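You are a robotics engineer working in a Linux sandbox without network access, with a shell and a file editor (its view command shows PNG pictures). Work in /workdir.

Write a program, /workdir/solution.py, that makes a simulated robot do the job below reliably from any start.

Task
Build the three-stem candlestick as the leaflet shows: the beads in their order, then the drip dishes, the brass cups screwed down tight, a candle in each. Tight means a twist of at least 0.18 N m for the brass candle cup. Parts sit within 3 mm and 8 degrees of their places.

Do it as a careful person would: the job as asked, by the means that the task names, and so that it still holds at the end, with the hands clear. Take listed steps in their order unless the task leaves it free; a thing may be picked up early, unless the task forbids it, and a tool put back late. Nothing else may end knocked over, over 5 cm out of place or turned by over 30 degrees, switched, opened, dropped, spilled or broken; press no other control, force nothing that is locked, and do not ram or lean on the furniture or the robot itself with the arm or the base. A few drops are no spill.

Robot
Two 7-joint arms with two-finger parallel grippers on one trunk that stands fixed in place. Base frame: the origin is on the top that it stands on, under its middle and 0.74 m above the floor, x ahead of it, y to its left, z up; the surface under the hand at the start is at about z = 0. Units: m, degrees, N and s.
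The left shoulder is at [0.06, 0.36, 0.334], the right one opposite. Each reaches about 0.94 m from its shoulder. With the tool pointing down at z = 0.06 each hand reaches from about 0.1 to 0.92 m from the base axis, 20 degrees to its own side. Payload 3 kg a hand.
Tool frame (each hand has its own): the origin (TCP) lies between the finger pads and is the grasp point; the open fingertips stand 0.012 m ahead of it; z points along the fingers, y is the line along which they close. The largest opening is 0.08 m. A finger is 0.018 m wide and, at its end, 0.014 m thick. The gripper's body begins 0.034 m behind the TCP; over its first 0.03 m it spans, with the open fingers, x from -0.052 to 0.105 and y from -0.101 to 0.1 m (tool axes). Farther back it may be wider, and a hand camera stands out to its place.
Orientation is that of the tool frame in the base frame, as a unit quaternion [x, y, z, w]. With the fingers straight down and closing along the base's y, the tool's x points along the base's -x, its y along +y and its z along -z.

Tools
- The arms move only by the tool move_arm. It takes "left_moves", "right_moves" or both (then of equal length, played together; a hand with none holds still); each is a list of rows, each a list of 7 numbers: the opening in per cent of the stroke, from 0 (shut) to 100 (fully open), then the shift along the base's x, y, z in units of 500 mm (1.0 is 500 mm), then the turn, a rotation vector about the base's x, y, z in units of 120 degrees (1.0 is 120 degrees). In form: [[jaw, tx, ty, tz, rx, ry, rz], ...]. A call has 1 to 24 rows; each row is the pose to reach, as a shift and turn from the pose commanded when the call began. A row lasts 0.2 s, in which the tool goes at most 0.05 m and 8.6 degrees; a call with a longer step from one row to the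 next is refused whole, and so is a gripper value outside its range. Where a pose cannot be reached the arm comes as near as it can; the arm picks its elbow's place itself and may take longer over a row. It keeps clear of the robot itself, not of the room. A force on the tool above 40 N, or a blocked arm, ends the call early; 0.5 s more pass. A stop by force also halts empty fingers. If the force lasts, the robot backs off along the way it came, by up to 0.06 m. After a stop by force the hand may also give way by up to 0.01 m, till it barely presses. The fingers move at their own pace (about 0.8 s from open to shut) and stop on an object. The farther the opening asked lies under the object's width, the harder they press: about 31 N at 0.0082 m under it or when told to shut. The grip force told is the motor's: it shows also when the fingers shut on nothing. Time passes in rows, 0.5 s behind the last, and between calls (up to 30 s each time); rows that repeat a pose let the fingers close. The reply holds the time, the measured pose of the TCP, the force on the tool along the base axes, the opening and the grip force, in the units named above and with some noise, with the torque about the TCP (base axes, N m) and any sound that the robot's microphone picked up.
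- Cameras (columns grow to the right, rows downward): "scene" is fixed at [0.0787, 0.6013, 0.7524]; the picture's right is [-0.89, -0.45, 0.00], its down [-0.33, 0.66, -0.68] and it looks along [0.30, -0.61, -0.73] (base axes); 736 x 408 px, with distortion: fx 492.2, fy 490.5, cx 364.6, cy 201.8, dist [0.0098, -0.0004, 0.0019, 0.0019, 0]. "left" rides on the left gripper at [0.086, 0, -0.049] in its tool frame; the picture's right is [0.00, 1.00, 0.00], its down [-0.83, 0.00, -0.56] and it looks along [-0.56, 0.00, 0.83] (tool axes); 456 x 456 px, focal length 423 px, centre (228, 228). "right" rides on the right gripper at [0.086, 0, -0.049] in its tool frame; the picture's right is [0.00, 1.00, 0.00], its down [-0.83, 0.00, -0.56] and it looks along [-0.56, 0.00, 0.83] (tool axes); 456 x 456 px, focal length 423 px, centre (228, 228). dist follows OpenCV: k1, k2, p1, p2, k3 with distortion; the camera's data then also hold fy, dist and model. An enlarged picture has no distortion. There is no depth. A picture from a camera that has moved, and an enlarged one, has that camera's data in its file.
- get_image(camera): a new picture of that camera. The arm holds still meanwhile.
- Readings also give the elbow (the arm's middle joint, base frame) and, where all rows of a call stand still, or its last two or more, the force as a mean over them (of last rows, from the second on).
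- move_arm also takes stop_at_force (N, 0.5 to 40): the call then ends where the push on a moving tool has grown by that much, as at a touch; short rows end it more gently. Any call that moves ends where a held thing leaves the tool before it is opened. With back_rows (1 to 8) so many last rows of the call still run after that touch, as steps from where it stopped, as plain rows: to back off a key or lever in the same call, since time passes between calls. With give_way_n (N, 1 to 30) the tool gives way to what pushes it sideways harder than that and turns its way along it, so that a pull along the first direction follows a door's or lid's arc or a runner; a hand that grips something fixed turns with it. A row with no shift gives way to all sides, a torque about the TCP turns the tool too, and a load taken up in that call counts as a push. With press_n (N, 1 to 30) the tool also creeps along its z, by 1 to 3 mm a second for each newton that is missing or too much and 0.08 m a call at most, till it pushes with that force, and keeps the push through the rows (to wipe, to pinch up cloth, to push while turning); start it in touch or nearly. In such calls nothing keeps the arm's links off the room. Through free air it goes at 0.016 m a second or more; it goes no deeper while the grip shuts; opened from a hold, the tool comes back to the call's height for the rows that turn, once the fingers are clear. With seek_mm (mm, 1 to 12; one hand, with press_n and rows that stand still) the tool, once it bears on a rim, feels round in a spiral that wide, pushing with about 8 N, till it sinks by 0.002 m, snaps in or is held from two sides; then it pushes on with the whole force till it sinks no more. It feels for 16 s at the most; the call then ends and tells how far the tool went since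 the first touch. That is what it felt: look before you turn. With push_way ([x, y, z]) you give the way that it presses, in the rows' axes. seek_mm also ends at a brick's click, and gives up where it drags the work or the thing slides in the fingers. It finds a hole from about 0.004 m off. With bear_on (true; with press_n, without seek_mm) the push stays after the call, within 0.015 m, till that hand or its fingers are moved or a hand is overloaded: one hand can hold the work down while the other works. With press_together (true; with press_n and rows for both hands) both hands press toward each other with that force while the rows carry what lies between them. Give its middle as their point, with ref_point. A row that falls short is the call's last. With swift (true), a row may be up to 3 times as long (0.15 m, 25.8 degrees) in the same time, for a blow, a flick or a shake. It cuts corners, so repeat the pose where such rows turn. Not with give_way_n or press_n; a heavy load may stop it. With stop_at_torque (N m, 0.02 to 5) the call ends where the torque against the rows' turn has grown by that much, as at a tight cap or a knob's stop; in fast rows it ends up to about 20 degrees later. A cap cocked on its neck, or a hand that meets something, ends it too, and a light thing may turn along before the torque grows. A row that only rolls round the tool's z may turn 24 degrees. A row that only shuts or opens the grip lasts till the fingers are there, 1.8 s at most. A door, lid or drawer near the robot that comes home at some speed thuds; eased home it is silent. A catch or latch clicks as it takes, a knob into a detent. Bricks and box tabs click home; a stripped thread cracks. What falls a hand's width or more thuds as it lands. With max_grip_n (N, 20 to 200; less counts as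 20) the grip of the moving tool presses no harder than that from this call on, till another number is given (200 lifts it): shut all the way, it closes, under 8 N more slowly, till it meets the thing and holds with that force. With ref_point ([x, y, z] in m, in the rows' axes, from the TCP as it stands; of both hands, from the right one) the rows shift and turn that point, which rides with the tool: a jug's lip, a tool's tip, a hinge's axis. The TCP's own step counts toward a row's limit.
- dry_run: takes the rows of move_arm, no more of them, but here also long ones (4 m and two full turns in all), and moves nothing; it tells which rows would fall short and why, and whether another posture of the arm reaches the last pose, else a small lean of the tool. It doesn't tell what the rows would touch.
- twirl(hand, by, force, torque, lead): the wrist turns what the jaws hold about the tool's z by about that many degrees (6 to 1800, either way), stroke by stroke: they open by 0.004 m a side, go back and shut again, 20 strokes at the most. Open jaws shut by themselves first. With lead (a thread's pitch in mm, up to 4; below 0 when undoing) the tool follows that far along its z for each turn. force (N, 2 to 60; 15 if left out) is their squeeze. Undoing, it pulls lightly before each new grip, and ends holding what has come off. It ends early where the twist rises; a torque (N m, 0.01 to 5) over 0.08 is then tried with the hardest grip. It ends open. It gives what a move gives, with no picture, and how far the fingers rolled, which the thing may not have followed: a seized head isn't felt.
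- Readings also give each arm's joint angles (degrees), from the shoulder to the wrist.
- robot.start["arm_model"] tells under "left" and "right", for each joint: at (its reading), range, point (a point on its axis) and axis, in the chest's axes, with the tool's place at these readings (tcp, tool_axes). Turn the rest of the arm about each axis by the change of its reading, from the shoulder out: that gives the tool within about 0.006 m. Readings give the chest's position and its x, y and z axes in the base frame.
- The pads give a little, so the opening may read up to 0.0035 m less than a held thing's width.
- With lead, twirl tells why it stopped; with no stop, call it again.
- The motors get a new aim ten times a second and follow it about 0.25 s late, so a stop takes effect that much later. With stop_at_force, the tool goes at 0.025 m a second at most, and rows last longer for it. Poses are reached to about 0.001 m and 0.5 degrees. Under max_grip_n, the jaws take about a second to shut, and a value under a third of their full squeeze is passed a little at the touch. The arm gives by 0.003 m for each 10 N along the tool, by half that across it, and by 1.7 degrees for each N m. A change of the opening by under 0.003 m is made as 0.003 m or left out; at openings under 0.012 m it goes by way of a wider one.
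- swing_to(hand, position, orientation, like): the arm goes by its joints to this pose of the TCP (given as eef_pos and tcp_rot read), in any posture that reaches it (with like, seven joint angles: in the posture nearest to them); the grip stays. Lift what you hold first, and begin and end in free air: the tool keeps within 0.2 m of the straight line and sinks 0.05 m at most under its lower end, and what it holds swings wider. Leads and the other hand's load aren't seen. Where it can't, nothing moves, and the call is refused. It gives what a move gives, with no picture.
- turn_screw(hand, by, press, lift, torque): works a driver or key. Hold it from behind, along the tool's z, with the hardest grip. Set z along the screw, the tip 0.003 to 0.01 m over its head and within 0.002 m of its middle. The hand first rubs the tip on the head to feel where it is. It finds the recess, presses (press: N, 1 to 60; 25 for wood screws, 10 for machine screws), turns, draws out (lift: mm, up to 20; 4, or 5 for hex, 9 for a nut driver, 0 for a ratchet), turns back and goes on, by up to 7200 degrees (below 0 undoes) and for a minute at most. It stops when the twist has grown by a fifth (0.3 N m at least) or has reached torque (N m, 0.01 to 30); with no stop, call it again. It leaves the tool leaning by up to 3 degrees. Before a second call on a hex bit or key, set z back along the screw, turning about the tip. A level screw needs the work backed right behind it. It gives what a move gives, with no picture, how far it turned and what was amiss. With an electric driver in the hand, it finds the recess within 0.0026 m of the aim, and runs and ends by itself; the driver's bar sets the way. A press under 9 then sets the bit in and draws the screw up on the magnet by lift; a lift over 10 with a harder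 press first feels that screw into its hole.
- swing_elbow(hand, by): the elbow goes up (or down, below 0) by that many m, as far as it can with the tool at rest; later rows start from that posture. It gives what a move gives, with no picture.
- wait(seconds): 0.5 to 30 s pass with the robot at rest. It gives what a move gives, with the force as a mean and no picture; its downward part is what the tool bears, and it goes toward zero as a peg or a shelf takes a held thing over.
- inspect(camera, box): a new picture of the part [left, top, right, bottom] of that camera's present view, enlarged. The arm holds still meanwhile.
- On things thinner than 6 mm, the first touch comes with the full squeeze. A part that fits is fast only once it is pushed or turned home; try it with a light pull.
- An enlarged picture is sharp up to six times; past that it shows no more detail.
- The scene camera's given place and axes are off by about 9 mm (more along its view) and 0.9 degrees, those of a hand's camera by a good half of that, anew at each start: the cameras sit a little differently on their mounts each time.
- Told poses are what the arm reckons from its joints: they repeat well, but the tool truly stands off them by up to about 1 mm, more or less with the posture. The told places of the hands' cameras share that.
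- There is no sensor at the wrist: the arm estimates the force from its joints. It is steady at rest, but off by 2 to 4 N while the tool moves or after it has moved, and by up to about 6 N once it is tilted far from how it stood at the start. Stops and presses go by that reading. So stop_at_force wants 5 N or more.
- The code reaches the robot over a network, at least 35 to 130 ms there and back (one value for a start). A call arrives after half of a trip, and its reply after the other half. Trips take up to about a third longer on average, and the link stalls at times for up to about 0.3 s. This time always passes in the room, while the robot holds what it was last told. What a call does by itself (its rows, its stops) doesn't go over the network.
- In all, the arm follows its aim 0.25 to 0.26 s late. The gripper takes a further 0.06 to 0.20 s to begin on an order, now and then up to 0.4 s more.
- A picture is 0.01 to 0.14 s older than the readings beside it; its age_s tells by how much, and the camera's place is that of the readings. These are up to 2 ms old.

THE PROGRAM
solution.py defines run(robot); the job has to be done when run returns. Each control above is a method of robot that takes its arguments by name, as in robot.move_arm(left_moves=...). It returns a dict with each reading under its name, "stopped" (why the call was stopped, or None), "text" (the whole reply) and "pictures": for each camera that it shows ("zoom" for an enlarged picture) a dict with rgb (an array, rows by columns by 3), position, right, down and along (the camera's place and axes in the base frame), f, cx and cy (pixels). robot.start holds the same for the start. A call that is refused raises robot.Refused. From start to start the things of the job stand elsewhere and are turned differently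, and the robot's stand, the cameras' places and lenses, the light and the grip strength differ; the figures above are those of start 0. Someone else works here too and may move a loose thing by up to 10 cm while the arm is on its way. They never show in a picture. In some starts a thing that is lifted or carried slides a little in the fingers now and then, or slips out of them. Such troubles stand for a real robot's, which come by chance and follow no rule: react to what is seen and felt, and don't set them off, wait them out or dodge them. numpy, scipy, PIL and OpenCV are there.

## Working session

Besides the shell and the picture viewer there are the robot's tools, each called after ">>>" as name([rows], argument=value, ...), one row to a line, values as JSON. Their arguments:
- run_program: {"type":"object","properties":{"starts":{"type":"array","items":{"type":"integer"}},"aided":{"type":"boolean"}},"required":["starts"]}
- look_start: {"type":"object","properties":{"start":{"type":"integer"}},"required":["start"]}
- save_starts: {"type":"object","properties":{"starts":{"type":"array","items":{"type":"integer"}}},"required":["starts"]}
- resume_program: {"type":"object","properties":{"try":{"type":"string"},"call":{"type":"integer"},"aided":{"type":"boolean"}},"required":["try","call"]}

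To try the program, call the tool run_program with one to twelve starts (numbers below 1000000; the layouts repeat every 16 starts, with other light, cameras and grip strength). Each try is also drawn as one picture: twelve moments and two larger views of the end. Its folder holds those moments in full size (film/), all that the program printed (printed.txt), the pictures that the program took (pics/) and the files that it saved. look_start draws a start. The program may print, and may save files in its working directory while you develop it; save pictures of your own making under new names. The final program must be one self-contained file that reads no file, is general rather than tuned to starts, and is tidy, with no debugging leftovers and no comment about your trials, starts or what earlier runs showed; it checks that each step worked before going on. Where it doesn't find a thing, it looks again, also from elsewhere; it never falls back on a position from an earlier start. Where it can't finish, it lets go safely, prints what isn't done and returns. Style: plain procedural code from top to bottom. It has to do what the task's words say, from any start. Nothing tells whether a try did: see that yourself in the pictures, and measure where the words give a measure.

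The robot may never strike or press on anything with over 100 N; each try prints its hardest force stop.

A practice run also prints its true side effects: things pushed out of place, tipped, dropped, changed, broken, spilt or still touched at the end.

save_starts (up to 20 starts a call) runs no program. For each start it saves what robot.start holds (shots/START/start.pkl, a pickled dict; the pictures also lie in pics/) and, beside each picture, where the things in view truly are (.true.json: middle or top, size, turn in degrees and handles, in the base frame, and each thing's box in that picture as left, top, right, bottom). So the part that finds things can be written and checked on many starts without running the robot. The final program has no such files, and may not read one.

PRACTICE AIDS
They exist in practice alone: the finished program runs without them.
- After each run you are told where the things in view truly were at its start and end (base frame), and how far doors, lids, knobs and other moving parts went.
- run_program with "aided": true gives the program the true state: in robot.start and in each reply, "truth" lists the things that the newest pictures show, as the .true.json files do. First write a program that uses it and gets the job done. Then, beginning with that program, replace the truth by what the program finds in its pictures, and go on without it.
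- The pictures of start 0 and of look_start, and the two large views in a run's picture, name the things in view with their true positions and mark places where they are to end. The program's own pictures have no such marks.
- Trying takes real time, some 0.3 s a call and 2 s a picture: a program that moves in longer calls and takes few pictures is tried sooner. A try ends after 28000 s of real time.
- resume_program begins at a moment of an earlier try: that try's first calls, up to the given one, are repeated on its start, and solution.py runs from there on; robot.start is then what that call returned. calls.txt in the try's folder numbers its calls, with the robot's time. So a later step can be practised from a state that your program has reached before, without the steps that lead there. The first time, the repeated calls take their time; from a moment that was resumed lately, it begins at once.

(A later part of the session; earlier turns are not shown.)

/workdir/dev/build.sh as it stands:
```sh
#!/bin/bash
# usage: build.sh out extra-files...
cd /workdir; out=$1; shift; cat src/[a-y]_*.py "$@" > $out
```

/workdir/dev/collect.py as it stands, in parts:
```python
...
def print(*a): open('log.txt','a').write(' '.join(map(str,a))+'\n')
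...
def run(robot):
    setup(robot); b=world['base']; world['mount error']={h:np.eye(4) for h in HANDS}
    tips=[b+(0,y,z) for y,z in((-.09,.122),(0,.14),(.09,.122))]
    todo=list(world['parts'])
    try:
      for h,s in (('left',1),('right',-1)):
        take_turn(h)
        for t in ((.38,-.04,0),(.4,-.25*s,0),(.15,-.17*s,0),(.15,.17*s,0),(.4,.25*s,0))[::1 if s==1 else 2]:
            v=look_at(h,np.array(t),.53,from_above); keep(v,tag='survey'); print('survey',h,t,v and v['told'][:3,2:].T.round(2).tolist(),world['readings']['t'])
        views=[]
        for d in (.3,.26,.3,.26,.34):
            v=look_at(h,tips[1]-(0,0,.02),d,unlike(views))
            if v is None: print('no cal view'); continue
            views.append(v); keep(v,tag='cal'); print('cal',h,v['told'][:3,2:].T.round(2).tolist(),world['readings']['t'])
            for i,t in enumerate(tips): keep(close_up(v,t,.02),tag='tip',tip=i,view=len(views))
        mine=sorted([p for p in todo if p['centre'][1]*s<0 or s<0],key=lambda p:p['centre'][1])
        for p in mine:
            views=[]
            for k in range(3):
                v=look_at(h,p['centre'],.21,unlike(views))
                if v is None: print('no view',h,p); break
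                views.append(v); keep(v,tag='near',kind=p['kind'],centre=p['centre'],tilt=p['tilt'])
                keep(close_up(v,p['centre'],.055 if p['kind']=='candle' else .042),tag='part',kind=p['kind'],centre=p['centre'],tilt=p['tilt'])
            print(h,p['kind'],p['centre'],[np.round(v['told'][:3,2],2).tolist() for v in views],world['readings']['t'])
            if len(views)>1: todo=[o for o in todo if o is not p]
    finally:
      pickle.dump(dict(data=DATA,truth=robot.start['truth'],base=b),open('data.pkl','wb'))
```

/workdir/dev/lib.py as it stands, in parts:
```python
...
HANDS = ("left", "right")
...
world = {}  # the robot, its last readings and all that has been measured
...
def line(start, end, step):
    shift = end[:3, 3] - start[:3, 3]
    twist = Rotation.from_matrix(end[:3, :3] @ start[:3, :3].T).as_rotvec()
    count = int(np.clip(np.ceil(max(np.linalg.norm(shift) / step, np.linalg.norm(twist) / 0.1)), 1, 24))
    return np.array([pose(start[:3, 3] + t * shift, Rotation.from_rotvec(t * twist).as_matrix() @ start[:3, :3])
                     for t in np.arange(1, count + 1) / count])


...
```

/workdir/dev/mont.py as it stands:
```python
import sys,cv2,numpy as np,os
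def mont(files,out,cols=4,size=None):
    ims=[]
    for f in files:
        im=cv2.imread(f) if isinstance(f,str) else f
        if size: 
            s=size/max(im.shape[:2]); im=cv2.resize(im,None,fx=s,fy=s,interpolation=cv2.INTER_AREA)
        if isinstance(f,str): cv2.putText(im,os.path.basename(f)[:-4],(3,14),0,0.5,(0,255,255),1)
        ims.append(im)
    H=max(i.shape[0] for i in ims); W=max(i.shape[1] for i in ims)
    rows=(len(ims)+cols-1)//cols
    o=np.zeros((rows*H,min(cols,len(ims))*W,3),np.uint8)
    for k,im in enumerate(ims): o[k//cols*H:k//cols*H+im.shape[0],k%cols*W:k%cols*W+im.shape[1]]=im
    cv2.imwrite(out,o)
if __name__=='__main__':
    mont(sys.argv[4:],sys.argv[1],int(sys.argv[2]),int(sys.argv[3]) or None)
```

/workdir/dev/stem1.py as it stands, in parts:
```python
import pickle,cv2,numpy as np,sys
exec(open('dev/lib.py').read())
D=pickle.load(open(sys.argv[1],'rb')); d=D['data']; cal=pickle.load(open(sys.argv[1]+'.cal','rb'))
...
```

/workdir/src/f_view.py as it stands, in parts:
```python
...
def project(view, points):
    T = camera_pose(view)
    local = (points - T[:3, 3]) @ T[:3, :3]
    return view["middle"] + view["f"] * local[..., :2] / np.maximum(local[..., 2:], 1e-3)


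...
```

>>> run_program(starts=[18,21,23,24,26,27,30], aided=true)

```text
start 18: the program ran to its end; ended at 244 s after 220 calls; force stops 0; side effects: none; picture: runs/019_start18/film.png
truly, at the start (base frame, m): green barrel bead middle [0.485, 0.258, 0.029], turned 21.0 degrees; blue round bead middle [0.483, -0.131, 0.028], turned -158.0 degrees; drip dish middle [0.217, 0.094, 0.02], turned 36.0 degrees; purple spindle bead middle [0.385, 0.178, 0.028], turned -118.0 degrees; yellow drum bead middle [0.415, -0.313, 0.027], turned -163.0 degrees; orange disc bead middle [0.374, 0.31, 0.023], turned -173.0 degrees; drip dish middle [0.236, 0.0, 0.02], turned -113.0 degrees; green barrel bead middle [0.518, -0.024, 0.018], turned 90.0 degrees; blue round bead middle [0.527, 0.164, 0.02], turned -55.0 degrees; drip dish middle [0.172, -0.174, 0.008], turned 127.0 degrees; red candle middle [0.28, -0.175, 0.053], turned -90.0 degrees; red candle middle [0.28, -0.225, 0.053], turned -90.0 degrees; red candle middle [0.28, -0.275, 0.053], turned -90.0 degrees; brass candle cup middle [0.313, 0.147, 0.026], turned 32.0 degrees; brass candle cup middle [0.314, 0.356, 0.017], turned 92.0 degrees; brass candle cup middle [0.227, 0.288, 0.026], turned -6.0 degrees
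truly, at the end (base frame, m): green barrel bead middle [0.485, 0.258, 0.029], turned 21.0 degrees; blue round bead middle [0.483, -0.131, 0.028], turned -158.0 degrees; drip dish middle [0.217, 0.094, 0.02], turned 36.0 degrees; yellow drum bead middle [0.415, -0.313, 0.027], turned -163.0 degrees; orange disc bead middle [0.374, 0.31, 0.023], turned -173.0 degrees; green barrel bead middle [0.518, -0.024, 0.018], turned 90.0 degrees; blue round bead middle [0.527, 0.164, 0.02], turned -55.0 degrees; drip dish middle [0.172, -0.174, 0.008], turned 127.0 degrees; red candle middle [0.28, -0.175, 0.053], turned -90.0 degrees; red candle middle [0.28, -0.225, 0.053], turned -90.0 degrees; red candle middle [0.28, -0.275, 0.053], turned -90.0 degrees; brass candle cup middle [0.313, 0.147, 0.026], turned 32.0 degrees; brass candle cup middle [0.314, 0.356, 0.017], turned 92.0 degrees; brass candle cup middle [0.227, 0.288, 0.026], turned -6.0 degrees; orange t-shirt middle [0.364, 0.582, 0.032], its own corners (two of the hem, then the upper outer ends) [[0.359, 0.661, 0.001], [0.369, 0.589, 0.001], [0.266, 0.532, 0.001], [0.441, 0.637, 0.001]], the middle of its top edge [0.342, 0.498, 0.005], 21% lying open; candlestick base middle [0.385, 0.0, 0.076], turned -90.0 degrees

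start 21: the program ran to its end; ended at 267 s after 226 calls; force stops 0; side effects: none; picture: runs/019_start21/film.png
truly, at the start (base frame, m): green barrel bead middle [0.45, 0.22, 0.029], turned -90.0 degrees; blue round bead middle [0.414, -0.227, 0.028], turned 9.0 degrees; drip dish middle [0.207, 0.137, 0.016], turned -64.0 degrees; purple spindle bead middle [0.348, 0.138, 0.028], turned 23.0 degrees; yellow drum bead middle [0.534, -0.366, 0.015], turned -86.0 degrees; orange disc bead middle [0.375, 0.22, 0.023], turned -90.0 degrees; drip dish middle [0.188, -0.218, 0.008], turned 129.0 degrees; green barrel bead middle [0.481, -0.134, 0.029], turned 65.0 degrees; blue round bead middle [0.487, 0.13, 0.028], turned -123.0 degrees; drip dish middle [0.268, -0.035, 0.02], turned -111.0 degrees; red candle middle [0.28, -0.225, 0.053], turned -90.0 degrees; red candle middle [0.28, -0.275, 0.053], turned -90.0 degrees; red candle middle [0.28, -0.325, 0.053], turned -90.0 degrees; brass candle cup middle [0.176, 0.066, 0.017], turned 169.0 degrees; brass candle cup middle [0.188, 0.34, 0.014], turned -68.0 degrees; brass candle cup middle [0.232, 0.222, 0.026], turned 82.0 degrees
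truly, at the end (base frame, m): blue round bead middle [0.414, -0.227, 0.028], turned 9.0 degrees; drip dish middle [0.207, 0.137, 0.016], turned -64.0 degrees; purple spindle bead middle [0.348, 0.138, 0.028], turned 23.0 degrees; yellow drum bead middle [0.534, -0.366, 0.015], turned -86.0 degrees; drip dish middle [0.188, -0.218, 0.008], turned 129.0 degrees; green barrel bead middle [0.481, -0.134, 0.029], turned 65.0 degrees; drip dish middle [0.268, -0.035, 0.02], turned -111.0 degrees; brass candle cup middle [0.176, 0.066, 0.017], turned 169.0 degrees; brass candle cup middle [0.188, 0.34, 0.014], turned -68.0 degrees; brass candle cup middle [0.232, 0.222, 0.026], turned 82.0 degrees; candlestick base middle [0.385, -0.05, 0.076], turned -90.0 degrees; candlestick board middle [0.355, -0.05, 0.014], turned -90.0 degrees

start 23: the program ran to its end; ended at 282 s after 227 calls; force stops 0; side effects: none; picture: runs/019_start23/film.png
truly, at the start (base frame, m): green barrel bead middle [0.431, 0.295, 0.029], turned -178.0 degrees; blue round bead middle [0.391, -0.202, 0.028], turned 101.0 degrees; drip dish middle [0.167, 0.031, 0.02], turned 55.0 degrees; purple spindle bead middle [0.46, 0.158, 0.019], turned 20.0 degrees; yellow drum bead middle [0.33, -0.288, 0.027], turned -94.0 degrees; orange disc bead middle [0.316, 0.225, 0.023], turned -19.0 degrees; drip dish middle [0.136, 0.15, 0.008], turned 1.0 degrees; green barrel bead middle [0.438, 0.015, 0.029], turned -61.0 degrees; blue round bead middle [0.44, 0.084, 0.028], turned 36.0 degrees; drip dish middle [0.153, -0.111, 0.015], turned -68.0 degrees; red candle middle [0.23, -0.175, 0.053], turned -90.0 degrees; red candle middle [0.23, -0.225, 0.053], turned -90.0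 degrees; red candle middle [0.23, -0.275, 0.053], turned -90.0 degrees; brass candle cup middle [0.242, -0.008, 0.026], turned 8.0 degrees; brass candle cup middle [0.095, 0.201, 0.014], turned 10.0 degrees; brass candle cup middle [0.243, 0.279, 0.026], turned -15.0 degrees
truly, at the end (base frame, m): green barrel bead middle [0.431, 0.295, 0.029], turned -178.0 degrees; blue round bead middle [0.391, -0.202, 0.028], turned 101.0 degrees; drip dish middle [0.167, 0.031, 0.02], turned 55.0 degrees; purple spindle bead middle [0.46, 0.158, 0.019], turned 20.0 degrees; orange disc bead middle [0.316, 0.225, 0.023], turned -19.0 degrees; drip dish middle [0.136, 0.15, 0.008], turned 1.0 degrees; green barrel bead middle [0.438, 0.015, 0.029], turned -61.0 degrees; blue round bead middle [0.44, 0.084, 0.028], turned 36.0 degrees; drip dish middle [0.153, -0.111, 0.015], turned -68.0 degrees; red candle middle [0.23, -0.175, 0.053], turned -90.0 degrees; red candle middle [0.23, -0.225, 0.053], turned -90.0 degrees; brass candle cup middle [0.242, -0.008, 0.026], turned 8.0 degrees; brass candle cup middle [0.095, 0.201, 0.014], turned 10.0 degrees; brass candle cup middle [0.243, 0.279, 0.026], turned -15.0 degrees; orange t-shirt middle [0.314, 0.582, 0.032], its own corners (two of the hem, then the upper outer ends) [[0.309, 0.661, 0.001], [0.319, 0.589, 0.001], [0.216, 0.532, 0.001], [0.391, 0.637, 0.001]], the middle of its top edge [0.292, 0.498, 0.005], 21% lying open; candlestick leaflet middle [0.585, 0.0, 0.133], turned -90.0 degrees

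start 24: the program ran to its end; ended at 251 s after 207 calls; force stops 0; side effects: none; picture: runs/019_start24/film.png
truly, at the start (base frame, m): green barrel bead middle [0.452, 0.087, 0.029], turned -143.0 degrees; blue round bead middle [0.442, -0.355, 0.028], turned -86.0 degrees; drip dish middle [0.193, -0.306, 0.011], turned -180.0 degrees; purple spindle bead middle [0.49, -0.151, 0.028], turned -69.0 degrees; yellow drum bead middle [0.361, -0.398, 0.027], turned 47.0 degrees; orange disc bead middle [0.375, 0.12, 0.023], turned -90.0 degrees; drip dish middle [0.242, -0.149, 0.02], turned 140.0 degrees; green barrel bead middle [0.522, -0.23, 0.019], turned -87.0 degrees; blue round bead middle [0.48, -0.043, 0.028], turned -72.0 degrees; drip dish middle [0.27, -0.24, 0.02], turned -90.0 degrees; red candle middle [0.28, -0.325, 0.053], turned -90.0 degrees; red candle middle [0.28, -0.375, 0.053], turned -90.0 degrees; red candle middle [0.28, -0.425, 0.053], turned -90.0 degrees; brass candle cup middle [0.335, 0.219, 0.014], turned 140.0 degrees; candlestick leaflet middle [0.635, -0.15, 0.133], turned -90.0 degrees; candlestick base middle [0.385, -0.15, 0.076], turned -90.0 degrees
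truly, at the end (base frame, m): green barrel bead middle [0.452, 0.087, 0.029], turned -143.0 degrees; blue round bead middle [0.442, -0.355, 0.028], turned -86.0 degrees; drip dish middle [0.193, -0.306, 0.011], turned -180.0 degrees; purple spindle bead middle [0.49, -0.151, 0.028], turned -69.0 degrees; yellow drum bead middle [0.361, -0.398, 0.027], turned 47.0 degrees; orange disc bead middle [0.375, 0.12, 0.023], turned -90.0 degrees; green barrel bead middle [0.522, -0.23, 0.019], turned -87.0 degrees; blue round bead middle [0.48, -0.043, 0.028], turned -72.0 degrees; red candle middle [0.28, -0.325, 0.053], turned -90.0 degrees; red candle middle [0.28, -0.375, 0.053], turned -90.0 degrees; red candle middle [0.28, -0.425, 0.053], turned -90.0 degrees; brass candle cup middle [0.224, 0.01, 0.026], turned -93.0 degrees; brass candle cup middle [0.231, 0.095, 0.026], turned -118.0 degrees; brass candle cup middle [0.335, 0.219, 0.014], turned 140.0 degrees; orange t-shirt middle [0.364, 0.432, 0.032], its own corners (two of the hem, then the upper outer ends) [[0.359, 0.511, 0.001], [0.368, 0.439, 0.001], [0.266, 0.383, 0.001], [0.441, 0.487, 0.001]], the middle of its top edge [0.342, 0.348, 0.005], 21% lying open; candlestick base middle [0.385, -0.15, 0.076], turned -90.0 degrees

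start 26: the program ran to its end; ended at 251 s after 221 calls; force stops 0; side effects: none; picture: runs/019_start26/film.png
truly, at the start (base frame, m): green barrel bead middle [0.477, 0.234, 0.029], turned 75.0 degrees; blue round bead middle [0.521, -0.111, 0.02], turned 96.0 degrees; drip dish middle [0.247, 0.091, 0.02], turned -45.0 degrees; purple spindle bead middle [0.481, 0.017, 0.028], turned -55.0 degrees; yellow drum bead middle [0.475, -0.329, 0.027], turned 147.0 degrees; orange disc bead middle [0.38, 0.265, 0.023], turned 76.0 degrees; drip dish middle [0.228, -0.035, 0.02], turned 0.0 degrees; green barrel bead middle [0.472, -0.264, 0.029], turned -113.0 degrees; blue round bead middle [0.487, 0.144, 0.028], turned -62.0 degrees; drip dish middle [0.259, -0.164, 0.02], turned 31.0 degrees; red candle middle [0.28, -0.225, 0.053], turned -90.0 degrees; red candle middle [0.28, -0.275, 0.053], turned -90.0 degrees; red candle middle [0.28, -0.325, 0.053], turned -90.0 degrees; brass candle cup middle [0.313, -0.096, 0.026], turned 173.0 degrees; brass candle cup middle [0.237, 0.166, 0.026], turned -27.0 degrees; brass candle cup middle [0.145, 0.251, 0.014], turned -3.0 degrees
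truly, at the end (base frame, m): green barrel bead middle [0.477, 0.234, 0.029], turned 75.0 degrees; blue round bead middle [0.521, -0.111, 0.02], turned 96.0 degrees; drip dish middle [0.247, 0.091, 0.02], turned -45.0 degrees; purple spindle bead middle [0.481, 0.017, 0.028], turned -55.0 degrees; yellow drum bead middle [0.475, -0.329, 0.027], turned 147.0 degrees; orange disc bead middle [0.38, 0.265, 0.023], turned 76.0 degrees; drip dish middle [0.228, -0.035, 0.02], turned 0.0 degrees; green barrel bead middle [0.472, -0.264, 0.029], turned -113.0 degrees; blue round bead middle [0.487, 0.144, 0.028], turned -62.0 degrees; drip dish middle [0.259, -0.164, 0.02], turned 31.0 degrees; red candle middle [0.28, -0.225, 0.053], turned -90.0 degrees; red candle middle [0.28, -0.275, 0.053], turned -90.0 degrees; red candle middle [0.28, -0.325, 0.053], turned -90.0 degrees; brass candle cup middle [0.313, -0.096, 0.026], turned 173.0 degrees; brass candle cup middle [0.237, 0.166, 0.026], turned -27.0 degrees; brass candle cup middle [0.145, 0.251, 0.014], turned -3.0 degrees

start 27: the program ran to its end; ended at 243 s after 225 calls; force stops 0; side effects: none; picture: runs/019_start27/film.png
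truly, at the start (base frame, m): green barrel bead middle [0.447, 0.251, 0.029], turned 31.0 degrees; blue round bead middle [0.469, -0.101, 0.028], turned -121.0 degrees; drip dish middle [0.209, 0.04, 0.017], turned 40.0 degrees; purple spindle bead middle [0.486, 0.075, 0.028], turned -176.0 degrees; yellow drum bead middle [0.32, -0.368, 0.027], turned 178.0 degrees; orange disc bead middle [0.354, 0.221, 0.023], turned -168.0 degrees; drip dish middle [0.232, -0.095, 0.02], turned -12.0 degrees; green barrel bead middle [0.417, -0.268, 0.029], turned 49.0 degrees; blue round bead middle [0.397, 0.149, 0.028], turned 117.0 degrees; drip dish middle [0.184, -0.26, 0.008], turned 91.0 degrees; red candle middle [0.28, -0.225, 0.053], turned -90.0 degrees; red candle middle [0.28, -0.275, 0.053], turned -90.0 degrees; red candle middle [0.28, -0.325, 0.053], turned -90.0 degrees; brass candle cup middle [0.291, 0.13, 0.026], turned 137.0 degrees; brass candle cup middle [0.259, 0.184, 0.026], turned 169.0 degrees; brass candle cup middle [0.162, 0.275, 0.014], turned -17.0 degrees
truly, at the end (base frame, m): blue round bead middle [0.469, -0.101, 0.028], turned -121.0 degrees; drip dish middle [0.209, 0.04, 0.017], turned 40.0 degrees; yellow drum bead middle [0.32, -0.368, 0.027], turned 178.0 degrees; drip dish middle [0.232, -0.095, 0.02], turned -12.0 degrees; drip dish middle [0.184, -0.26, 0.008], turned 91.0 degrees; red candle middle [0.28, -0.225, 0.053], turned -90.0 degrees; red candle middle [0.28, -0.275, 0.053], turned -90.0 degrees; red candle middle [0.28, -0.325, 0.053], turned -90.0 degrees; brass candle cup middle [0.291, 0.13, 0.026], turned 137.0 degrees; brass candle cup middle [0.259, 0.184, 0.026], turned 169.0 degrees; brass candle cup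 middle [0.162, 0.275, 0.014], turned -17.0 degrees; orange t-shirt middle [0.364, 0.532, 0.032], its own corners (two of the hem, then the upper outer ends) [[0.359, 0.611, 0.001], [0.368, 0.539, 0.001], [0.266, 0.483, 0.001], [0.441, 0.587, 0.001]], the middle of its top edge [0.342, 0.448, 0.005], 21% lying open; candlestick base middle [0.385, -0.05, 0.076], turned -90.0 degrees; candlestick board middle [0.355, -0.05, 0.014], turned -90.0 degrees

start 30: the program ran to its end; ended at 257 s after 222 calls; force stops 0; side effects: none; picture: runs/019_start30/film.png
truly, at the start (base frame, m): green barrel bead middle [0.556, 0.228, 0.017], turned -51.0 degrees; blue round bead middle [0.362, -0.173, 0.028], turned -179.0 degrees; drip dish middle [0.245, 0.075, 0.02], turned -162.0 degrees; purple spindle bead middle [0.481, 0.006, 0.028], turned 162.0 degrees; yellow drum bead middle [0.523, -0.357, 0.015], turned 87.0 degrees; orange disc bead middle [0.351, 0.259, 0.023], turned 28.0 degrees; drip dish middle [0.289, -0.038, 0.02], turned -126.0 degrees; green barrel bead middle [0.474, -0.147, 0.029], turned 75.0 degrees; blue round bead middle [0.449, 0.168, 0.028], turned -179.0 degrees; drip dish middle [0.204, -0.12, 0.015], turned -165.0 degrees; red candle middle [0.28, -0.175, 0.053], turned -90.0 degrees; red candle middle [0.28, -0.225, 0.053], turned -90.0 degrees; red candle middle [0.28, -0.275, 0.053], turned -90.0 degrees; brass candle cup middle [0.3, 0.153, 0.026], turned 4.0 degrees; brass candle cup middle [0.229, 0.2, 0.026], turned 11.0 degrees; brass candle cup middle [0.239, 0.313, 0.026], turned -84.0 degrees
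truly, at the end (base frame, m): green barrel bead middle [0.556, 0.228, 0.017], turned -51.0 degrees; drip dish middle [0.245, 0.075, 0.02], turned -162.0 degrees; yellow drum bead middle [0.523, -0.357, 0.015], turned 87.0 degrees; orange disc bead middle [0.351, 0.259, 0.023], turned 28.0 degrees; drip dish middle [0.289, -0.038, 0.02], turned -126.0 degrees; drip dish middle [0.204, -0.12, 0.015], turned -165.0 degrees; brass candle cup middle [0.3, 0.153, 0.026], turned 4.0 degrees; brass candle cup middle [0.229, 0.2, 0.026], turned 11.0 degrees; brass candle cup middle [0.239, 0.313, 0.026], turned -84.0 degrees; orange t-shirt middle [0.364, 0.582, 0.032], its own corners (two of the hem, then the upper outer ends) [[0.359, 0.661, 0.001], [0.369, 0.589, 0.001], [0.266, 0.532, 0.001], [0.441, 0.637, 0.001]], the middle of its top edge [0.342, 0.498, 0.005], 21% lying open; candlestick base middle [0.385, 0.0, 0.076], turned -90.0 degrees; candlestick board middle [0.355, 0.0, 0.014], turned -90.0 degrees
```

```bash
cd /workdir
cat > dev/data.py <<'E'
import pickle,cv2,glob,numpy as np
RUNS=sorted(glob.glob('/workdir/runs/018*/data.pkl')+glob.glob('/workdir/runs/019*/data.pkl'))
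def load(f):
    D=pickle.load(open(f,'rb'))
    for e in D['data']: e['rgb']=cv2.imdecode(e['rgb'],1)
    D['name']=f.split('/')[-2]
    return D
bgr=lambda v: v['rgb'][...,::-1].copy()
E
cat > dev/t2.py <<'E'
from data import *
from mont import mont
ims=[]
for f in RUNS:
    D=load(f); d=D['data']
    S=[e for e in d if e['tag']=='survey']; ims+=[bgr(e) for e in S][:8]
    sh=[]
    for a,b in zip(d,d[1:]):
        if a['tag']=='near' and b['tag']=='part':
            k=b['f']/a['f']; M=np.float32([[1/k,0,a['middle'][0]-b['middle'][0]/k],[0,1/k,a['middle'][1]-b['middle'][1]/k]])
            z=cv2.warpAffine(cv2.GaussianBlur(b['rgb'],(0,0),k/2),M,(456,456)); s=slice(228-60,228+60)
            g=lambda im: im[s,s].astype(np.float32).mean(2)
            sh.append(cv2.findTransformECC(g(z),g(a['rgb']),np.eye(2,3,dtype=np.float32),cv2.MOTION_TRANSLATION)[1][:,2])
    print(D['name'],d[0]['f'],d[-2]['f'],np.mean(sh,0).round(2),np.std(sh,0).round(2),np.abs(sh).max(0).round(2))
mont(ims,'view/a.png',8,240)
E
python3 dev/t2.py
```

```text
018_start13 422.7 422.7 [0.06 0.05] [0.31 0.21] [0.84 0.76]
019_start18 422.7 422.7 [ 0.04 -0.06] [0.28 0.3 ] [0.95 1.  ]
019_start21 422.7 422.7 [0.07 0.04] [0.26 0.28] [1.06 0.82]Traceback (most recent call last):
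  File "/workdir/dev/t2.py", line 13, in <module>
    sh.append(cv2.findTransformECC(g(z),g(a['rgb']),np.eye(2,3,dtype=np.float32),cv2.MOTION_TRANSLATION)[1][:,2])
              ~~~~~~~~~~~~~~~~~~~~^^^^^^^^^^^^^^^^^^^^^^^^^^^^^^^^^^^^^^^^^^^^^^^^^^^^^^^^^^^^^^^^^^^^^^
cv2.error: OpenCV(4.12.0) /io/opencv/modules/video/src/ecc.cpp:589: error: (-7:Iterations do not converge) The algorithm stopped before its convergence. The correlation is going to be minimized. Images may be uncorrelated or non-overlapped in function 'findTransformECC'
```

View /workdir/view/a.png

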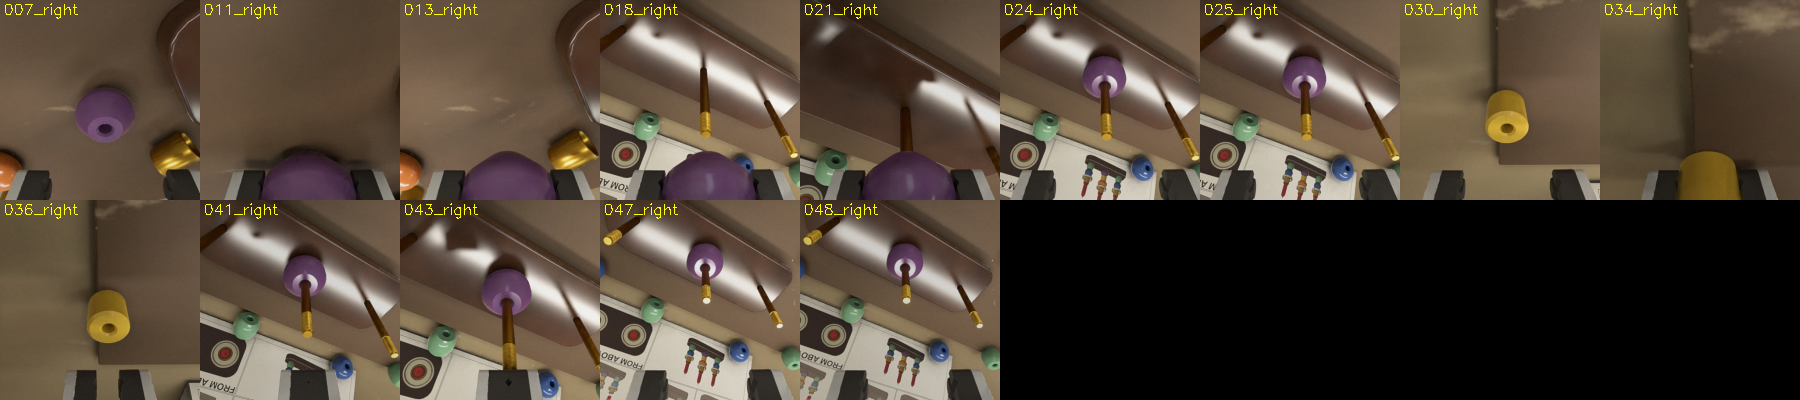

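```bash
cd /workdir && cat > dev/t2.py <<'E'
from data import *
from mont import mont
ims=[]
for f in RUNS:
    D=load(f); d=D['data']
    S=[e for e in d if e['tag']=='survey']; ims+=[bgr(e) for e in S][:8]
    dd=[(np.linalg.norm(a['told'][:3,3]-b['told'][:3,3])*1000,np.degrees(np.linalg.norm(a['told'][:3,:3]-b['told'][:3,:3]))/1.41) for a,b in zip(d,d[1:]) if a['tag']=='near' and b['tag']=='part']
    print(D['name'],np.mean(dd,0).round(2),np.max(dd,0).round(2))
mont(ims,'view/a.png',8,240)
E
python3 dev/t2.py
```

```text
018_start13 [0.12 0.04] [0.37 0.07]
019_start18 [0.11 0.03] [0.37 0.08]
019_start21 [0.11 0.03] [0.54 0.08]
019_start23 [0.12 0.04] [0.45 0.08]
019_start24 [0.15 0.04] [0.55 0.14]
019_start26 [0.15 0.04] [1.02 0.2 ]
019_start27 [0.12 0.03] [0.67 0.07]
019_start30 [0.12 0.03] [0.33 0.1 ]
```

View /workdir/view/a.png

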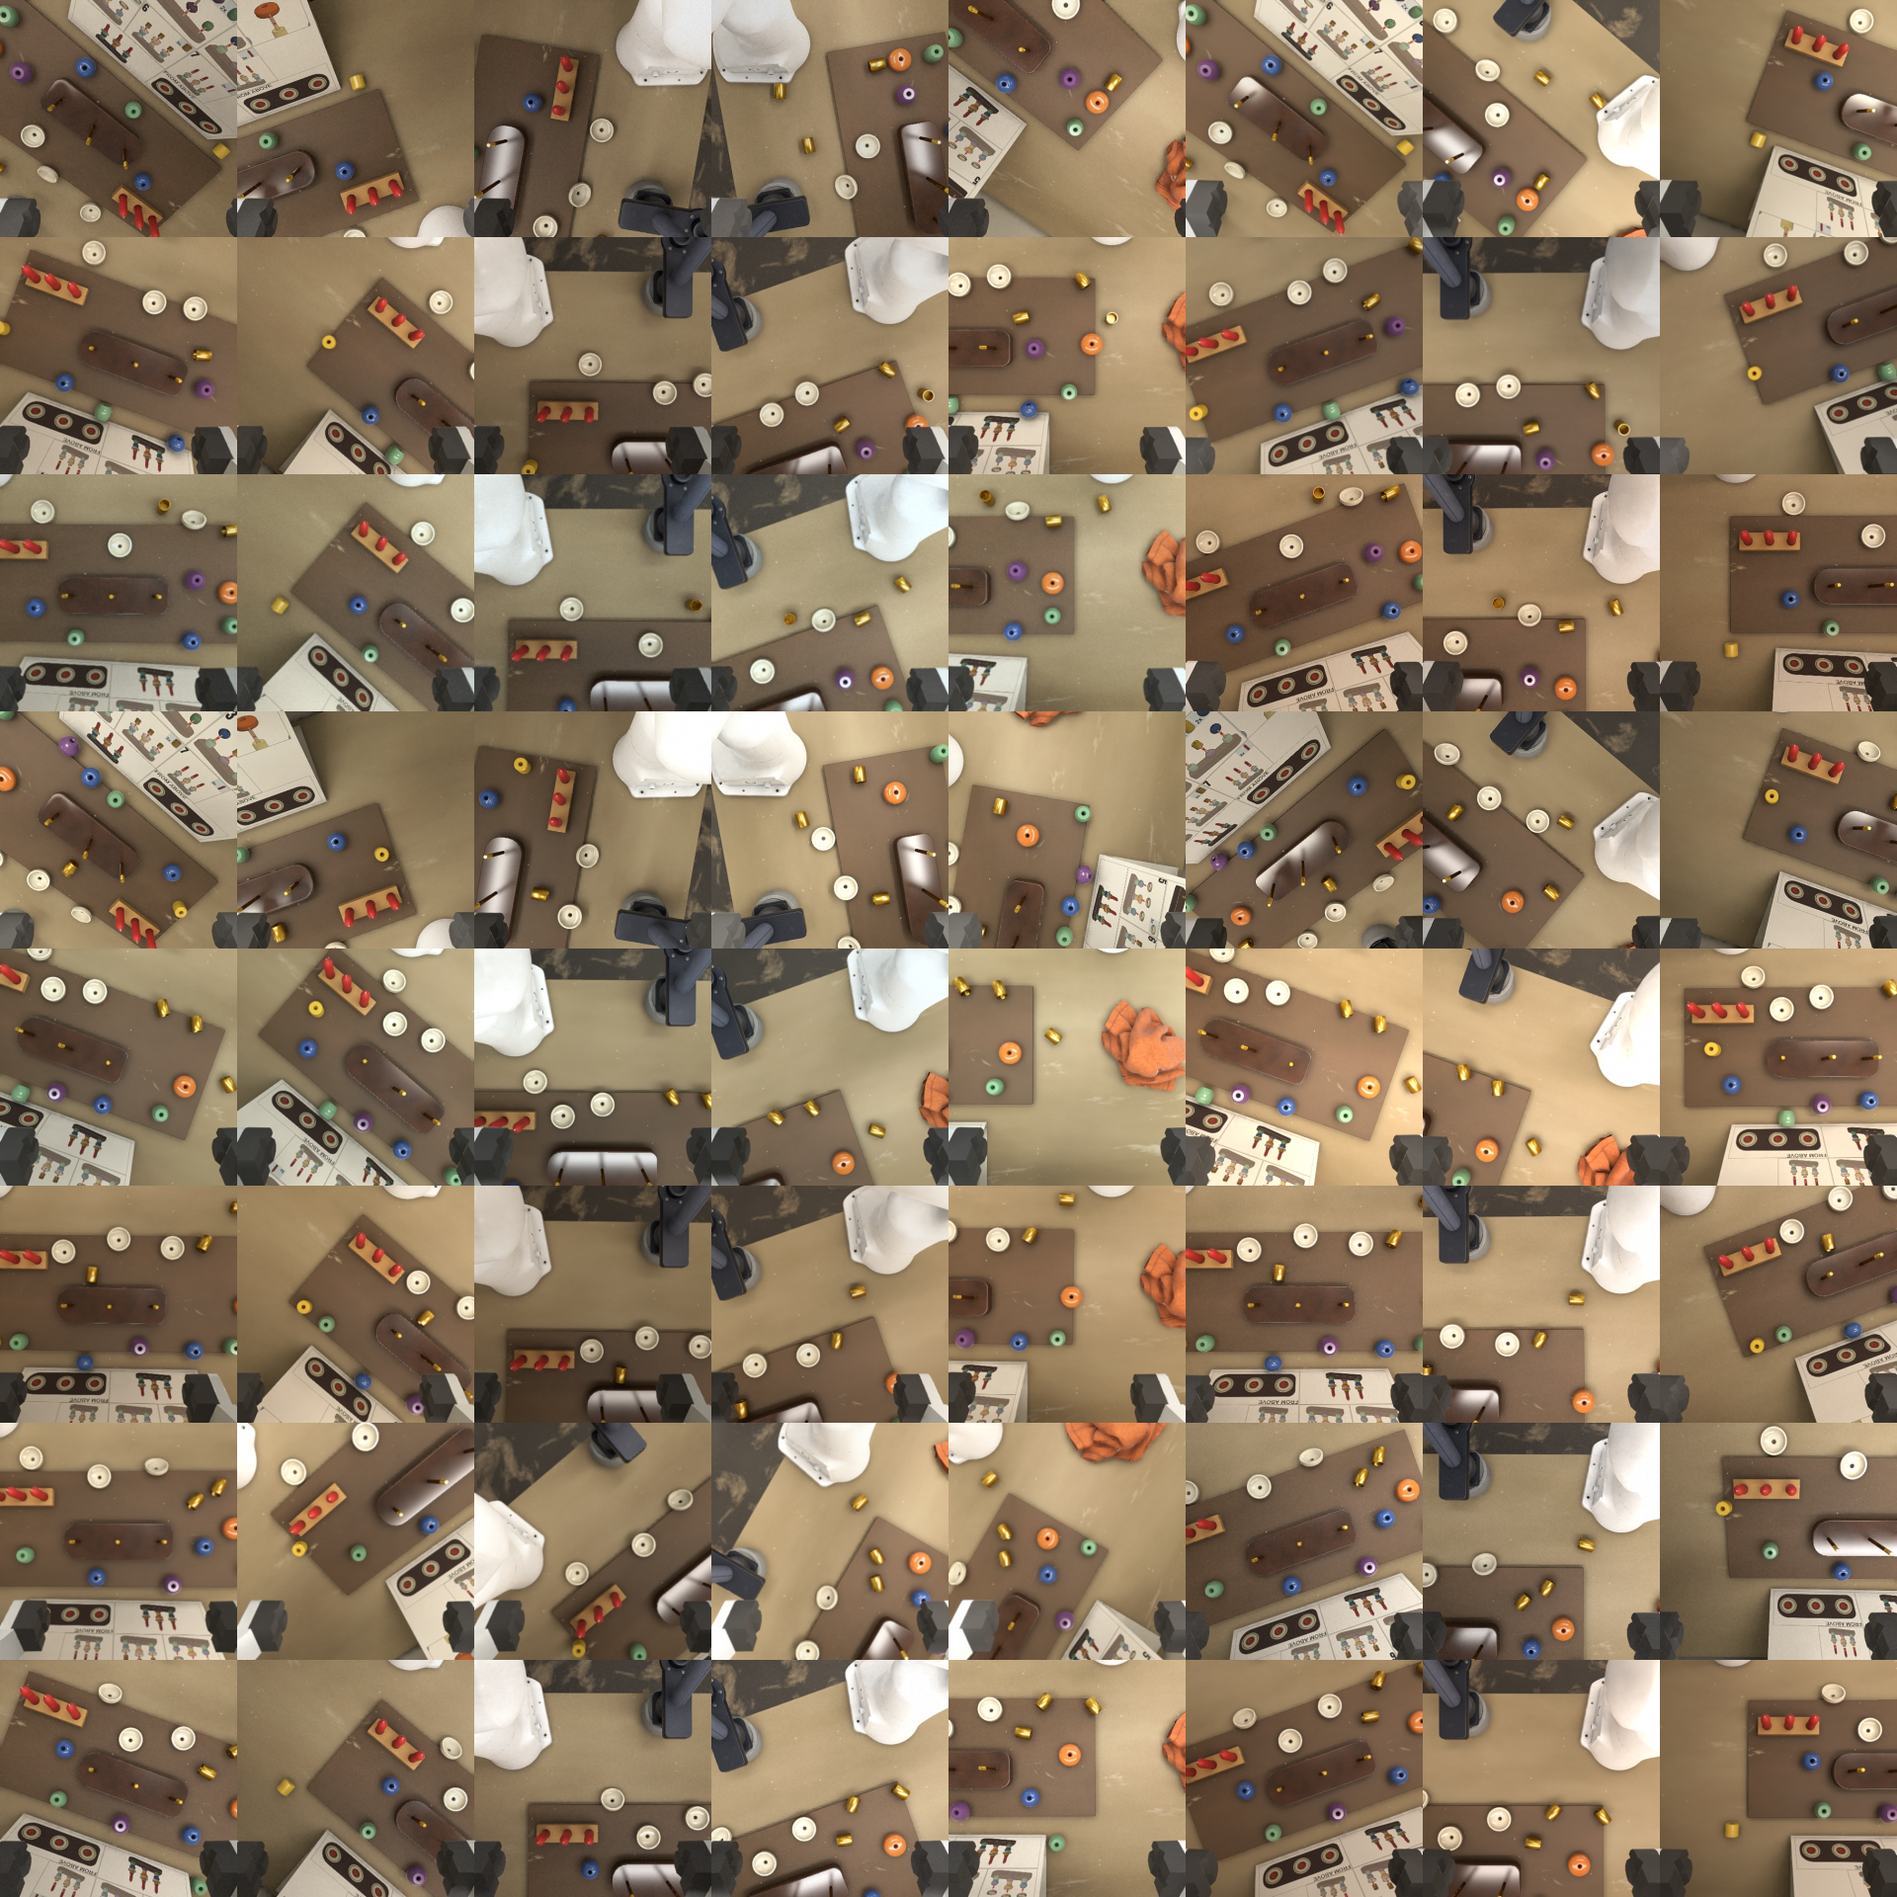

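```bash
cd /workdir && dev/build.sh dev/lib.py dev/stub.py; cat > dev/t2.py <<'E'
from data import *
exec(open('dev/lib.py').read())
world['mount error']={h:np.eye(4) for h in HANDS}
W=900
def xy(c):
    l=np.log(c.astype(float)+8); return np.stack([l[...,0]-l[...,1],l[...,2]-l[...,1]],-1)
col=dict(green=(0,200,0),blue=(255,60,0),purple=(200,0,200),yellow=(0,255,255),orange=(0,140,255),dish=(255,255,255),cup=(0,130,160),candle=(0,0,255),board=(90,90,160),table=(150,190,150),rack=(255,200,100),base=(120,120,120),paper=(255,150,255))
pl=[np.zeros((W,W,3),np.uint8) for _ in range(2)]
rng=np.random.default_rng(0)
for f in RUNS:
    D=load(f); d=D['data']; b=D['base']; S=[]
    def samp(e,k,c,r,n):
        P=np.array(c)+np.c_[rng.uniform(-r,r,(n,2)),np.zeros(n)]; uv=project(e,P).round().astype(int); uv=uv[(uv>0).all(1)&(uv[:,0]<456)&(uv[:,1]<350)]
        im=cv2.GaussianBlur(e['rgb'],(0,0),1); S.append((k,e['hand'],im[uv[:,1],uv[:,0]]))
    for e in d:
        if e['tag']=='part': samp(e,e['kind'],e['centre'],.004 if e['kind']=='candle' else .011,40)
        if e['tag'] in('survey','cal'):
            samp(e,'board',b+(-.06,0,.012),.006,10); samp(e,'board',b+(.06,-.05,.012),.006,10); samp(e,'table',b+(-.27,-.03,0),.02,10); samp(e,'table',b+(.05,-.4,0),.02,10);samp(e,'table',b+(.05,.4,0),.02,10)
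            samp(e,'rack',b+(-.105,-.158,.03),.002,8); samp(e,'base',b+(0,.045,.042),.02,10)
    ref={h:np.median(xy(np.vstack([c for k,g,c in S if k=='board' and g==h])),0) for h in HANDS}; print(D['name'],{h:r.round(2).tolist() for h,r in ref.items()})
    for k,h,c in S:
        for i in range(2):
            p=xy(c)-i*(ref[h]-(.22,-.22)); u=((p[:,0]+1)*300).astype(int).clip(0,W-1); v=((1-p[:,1])*280).astype(int).clip(0,W-1); pl[i][v,u]=col[k]
for p in pl:
    for t in np.arange(-2,2.1,.5):
        cv2.line(p,(int((t+1)*300),0),(int((t+1)*300),W),(50,50,50)); cv2.line(p,(0,int((1-t)*280)),(W,int((1-t)*280)),(50,50,50))
        cv2.putText(p,f'{t}',(int((t+1)*300),12),0,.4,(255,255,255)); cv2.putText(p,f'{t}',(0,int((1-t)*280)),0,.4,(255,255,255))
    for i,k in enumerate(col): cv2.putText(p,k,(780,30+16*i),0,.5,col[k])
cv2.imwrite('view/a.png',np.hstack(pl))
E
python3 dev/t2.py
```

```text
018_start13 {'left': [0.2, -0.25], 'right': [0.2, -0.26]}
019_start18 {'left': [0.21, -0.23], 'right': [0.2, -0.21]}
019_start21 {'left': [0.15, -0.19], 'right': [0.26, -0.26]}
019_start23 {'left': [0.19, -0.22], 'right': [0.19, -0.22]}
019_start24 {'left': [0.16, -0.21], 'right': [0.23, -0.25]}
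019_start26 {'left': [0.23, -0.25], 'right': [0.22, -0.23]}
019_start27 {'left': [0.2, -0.22], 'right': [0.18, -0.19]}
019_start30 {'left': [0.2, -0.22], 'right': [0.24, -0.24]}
```

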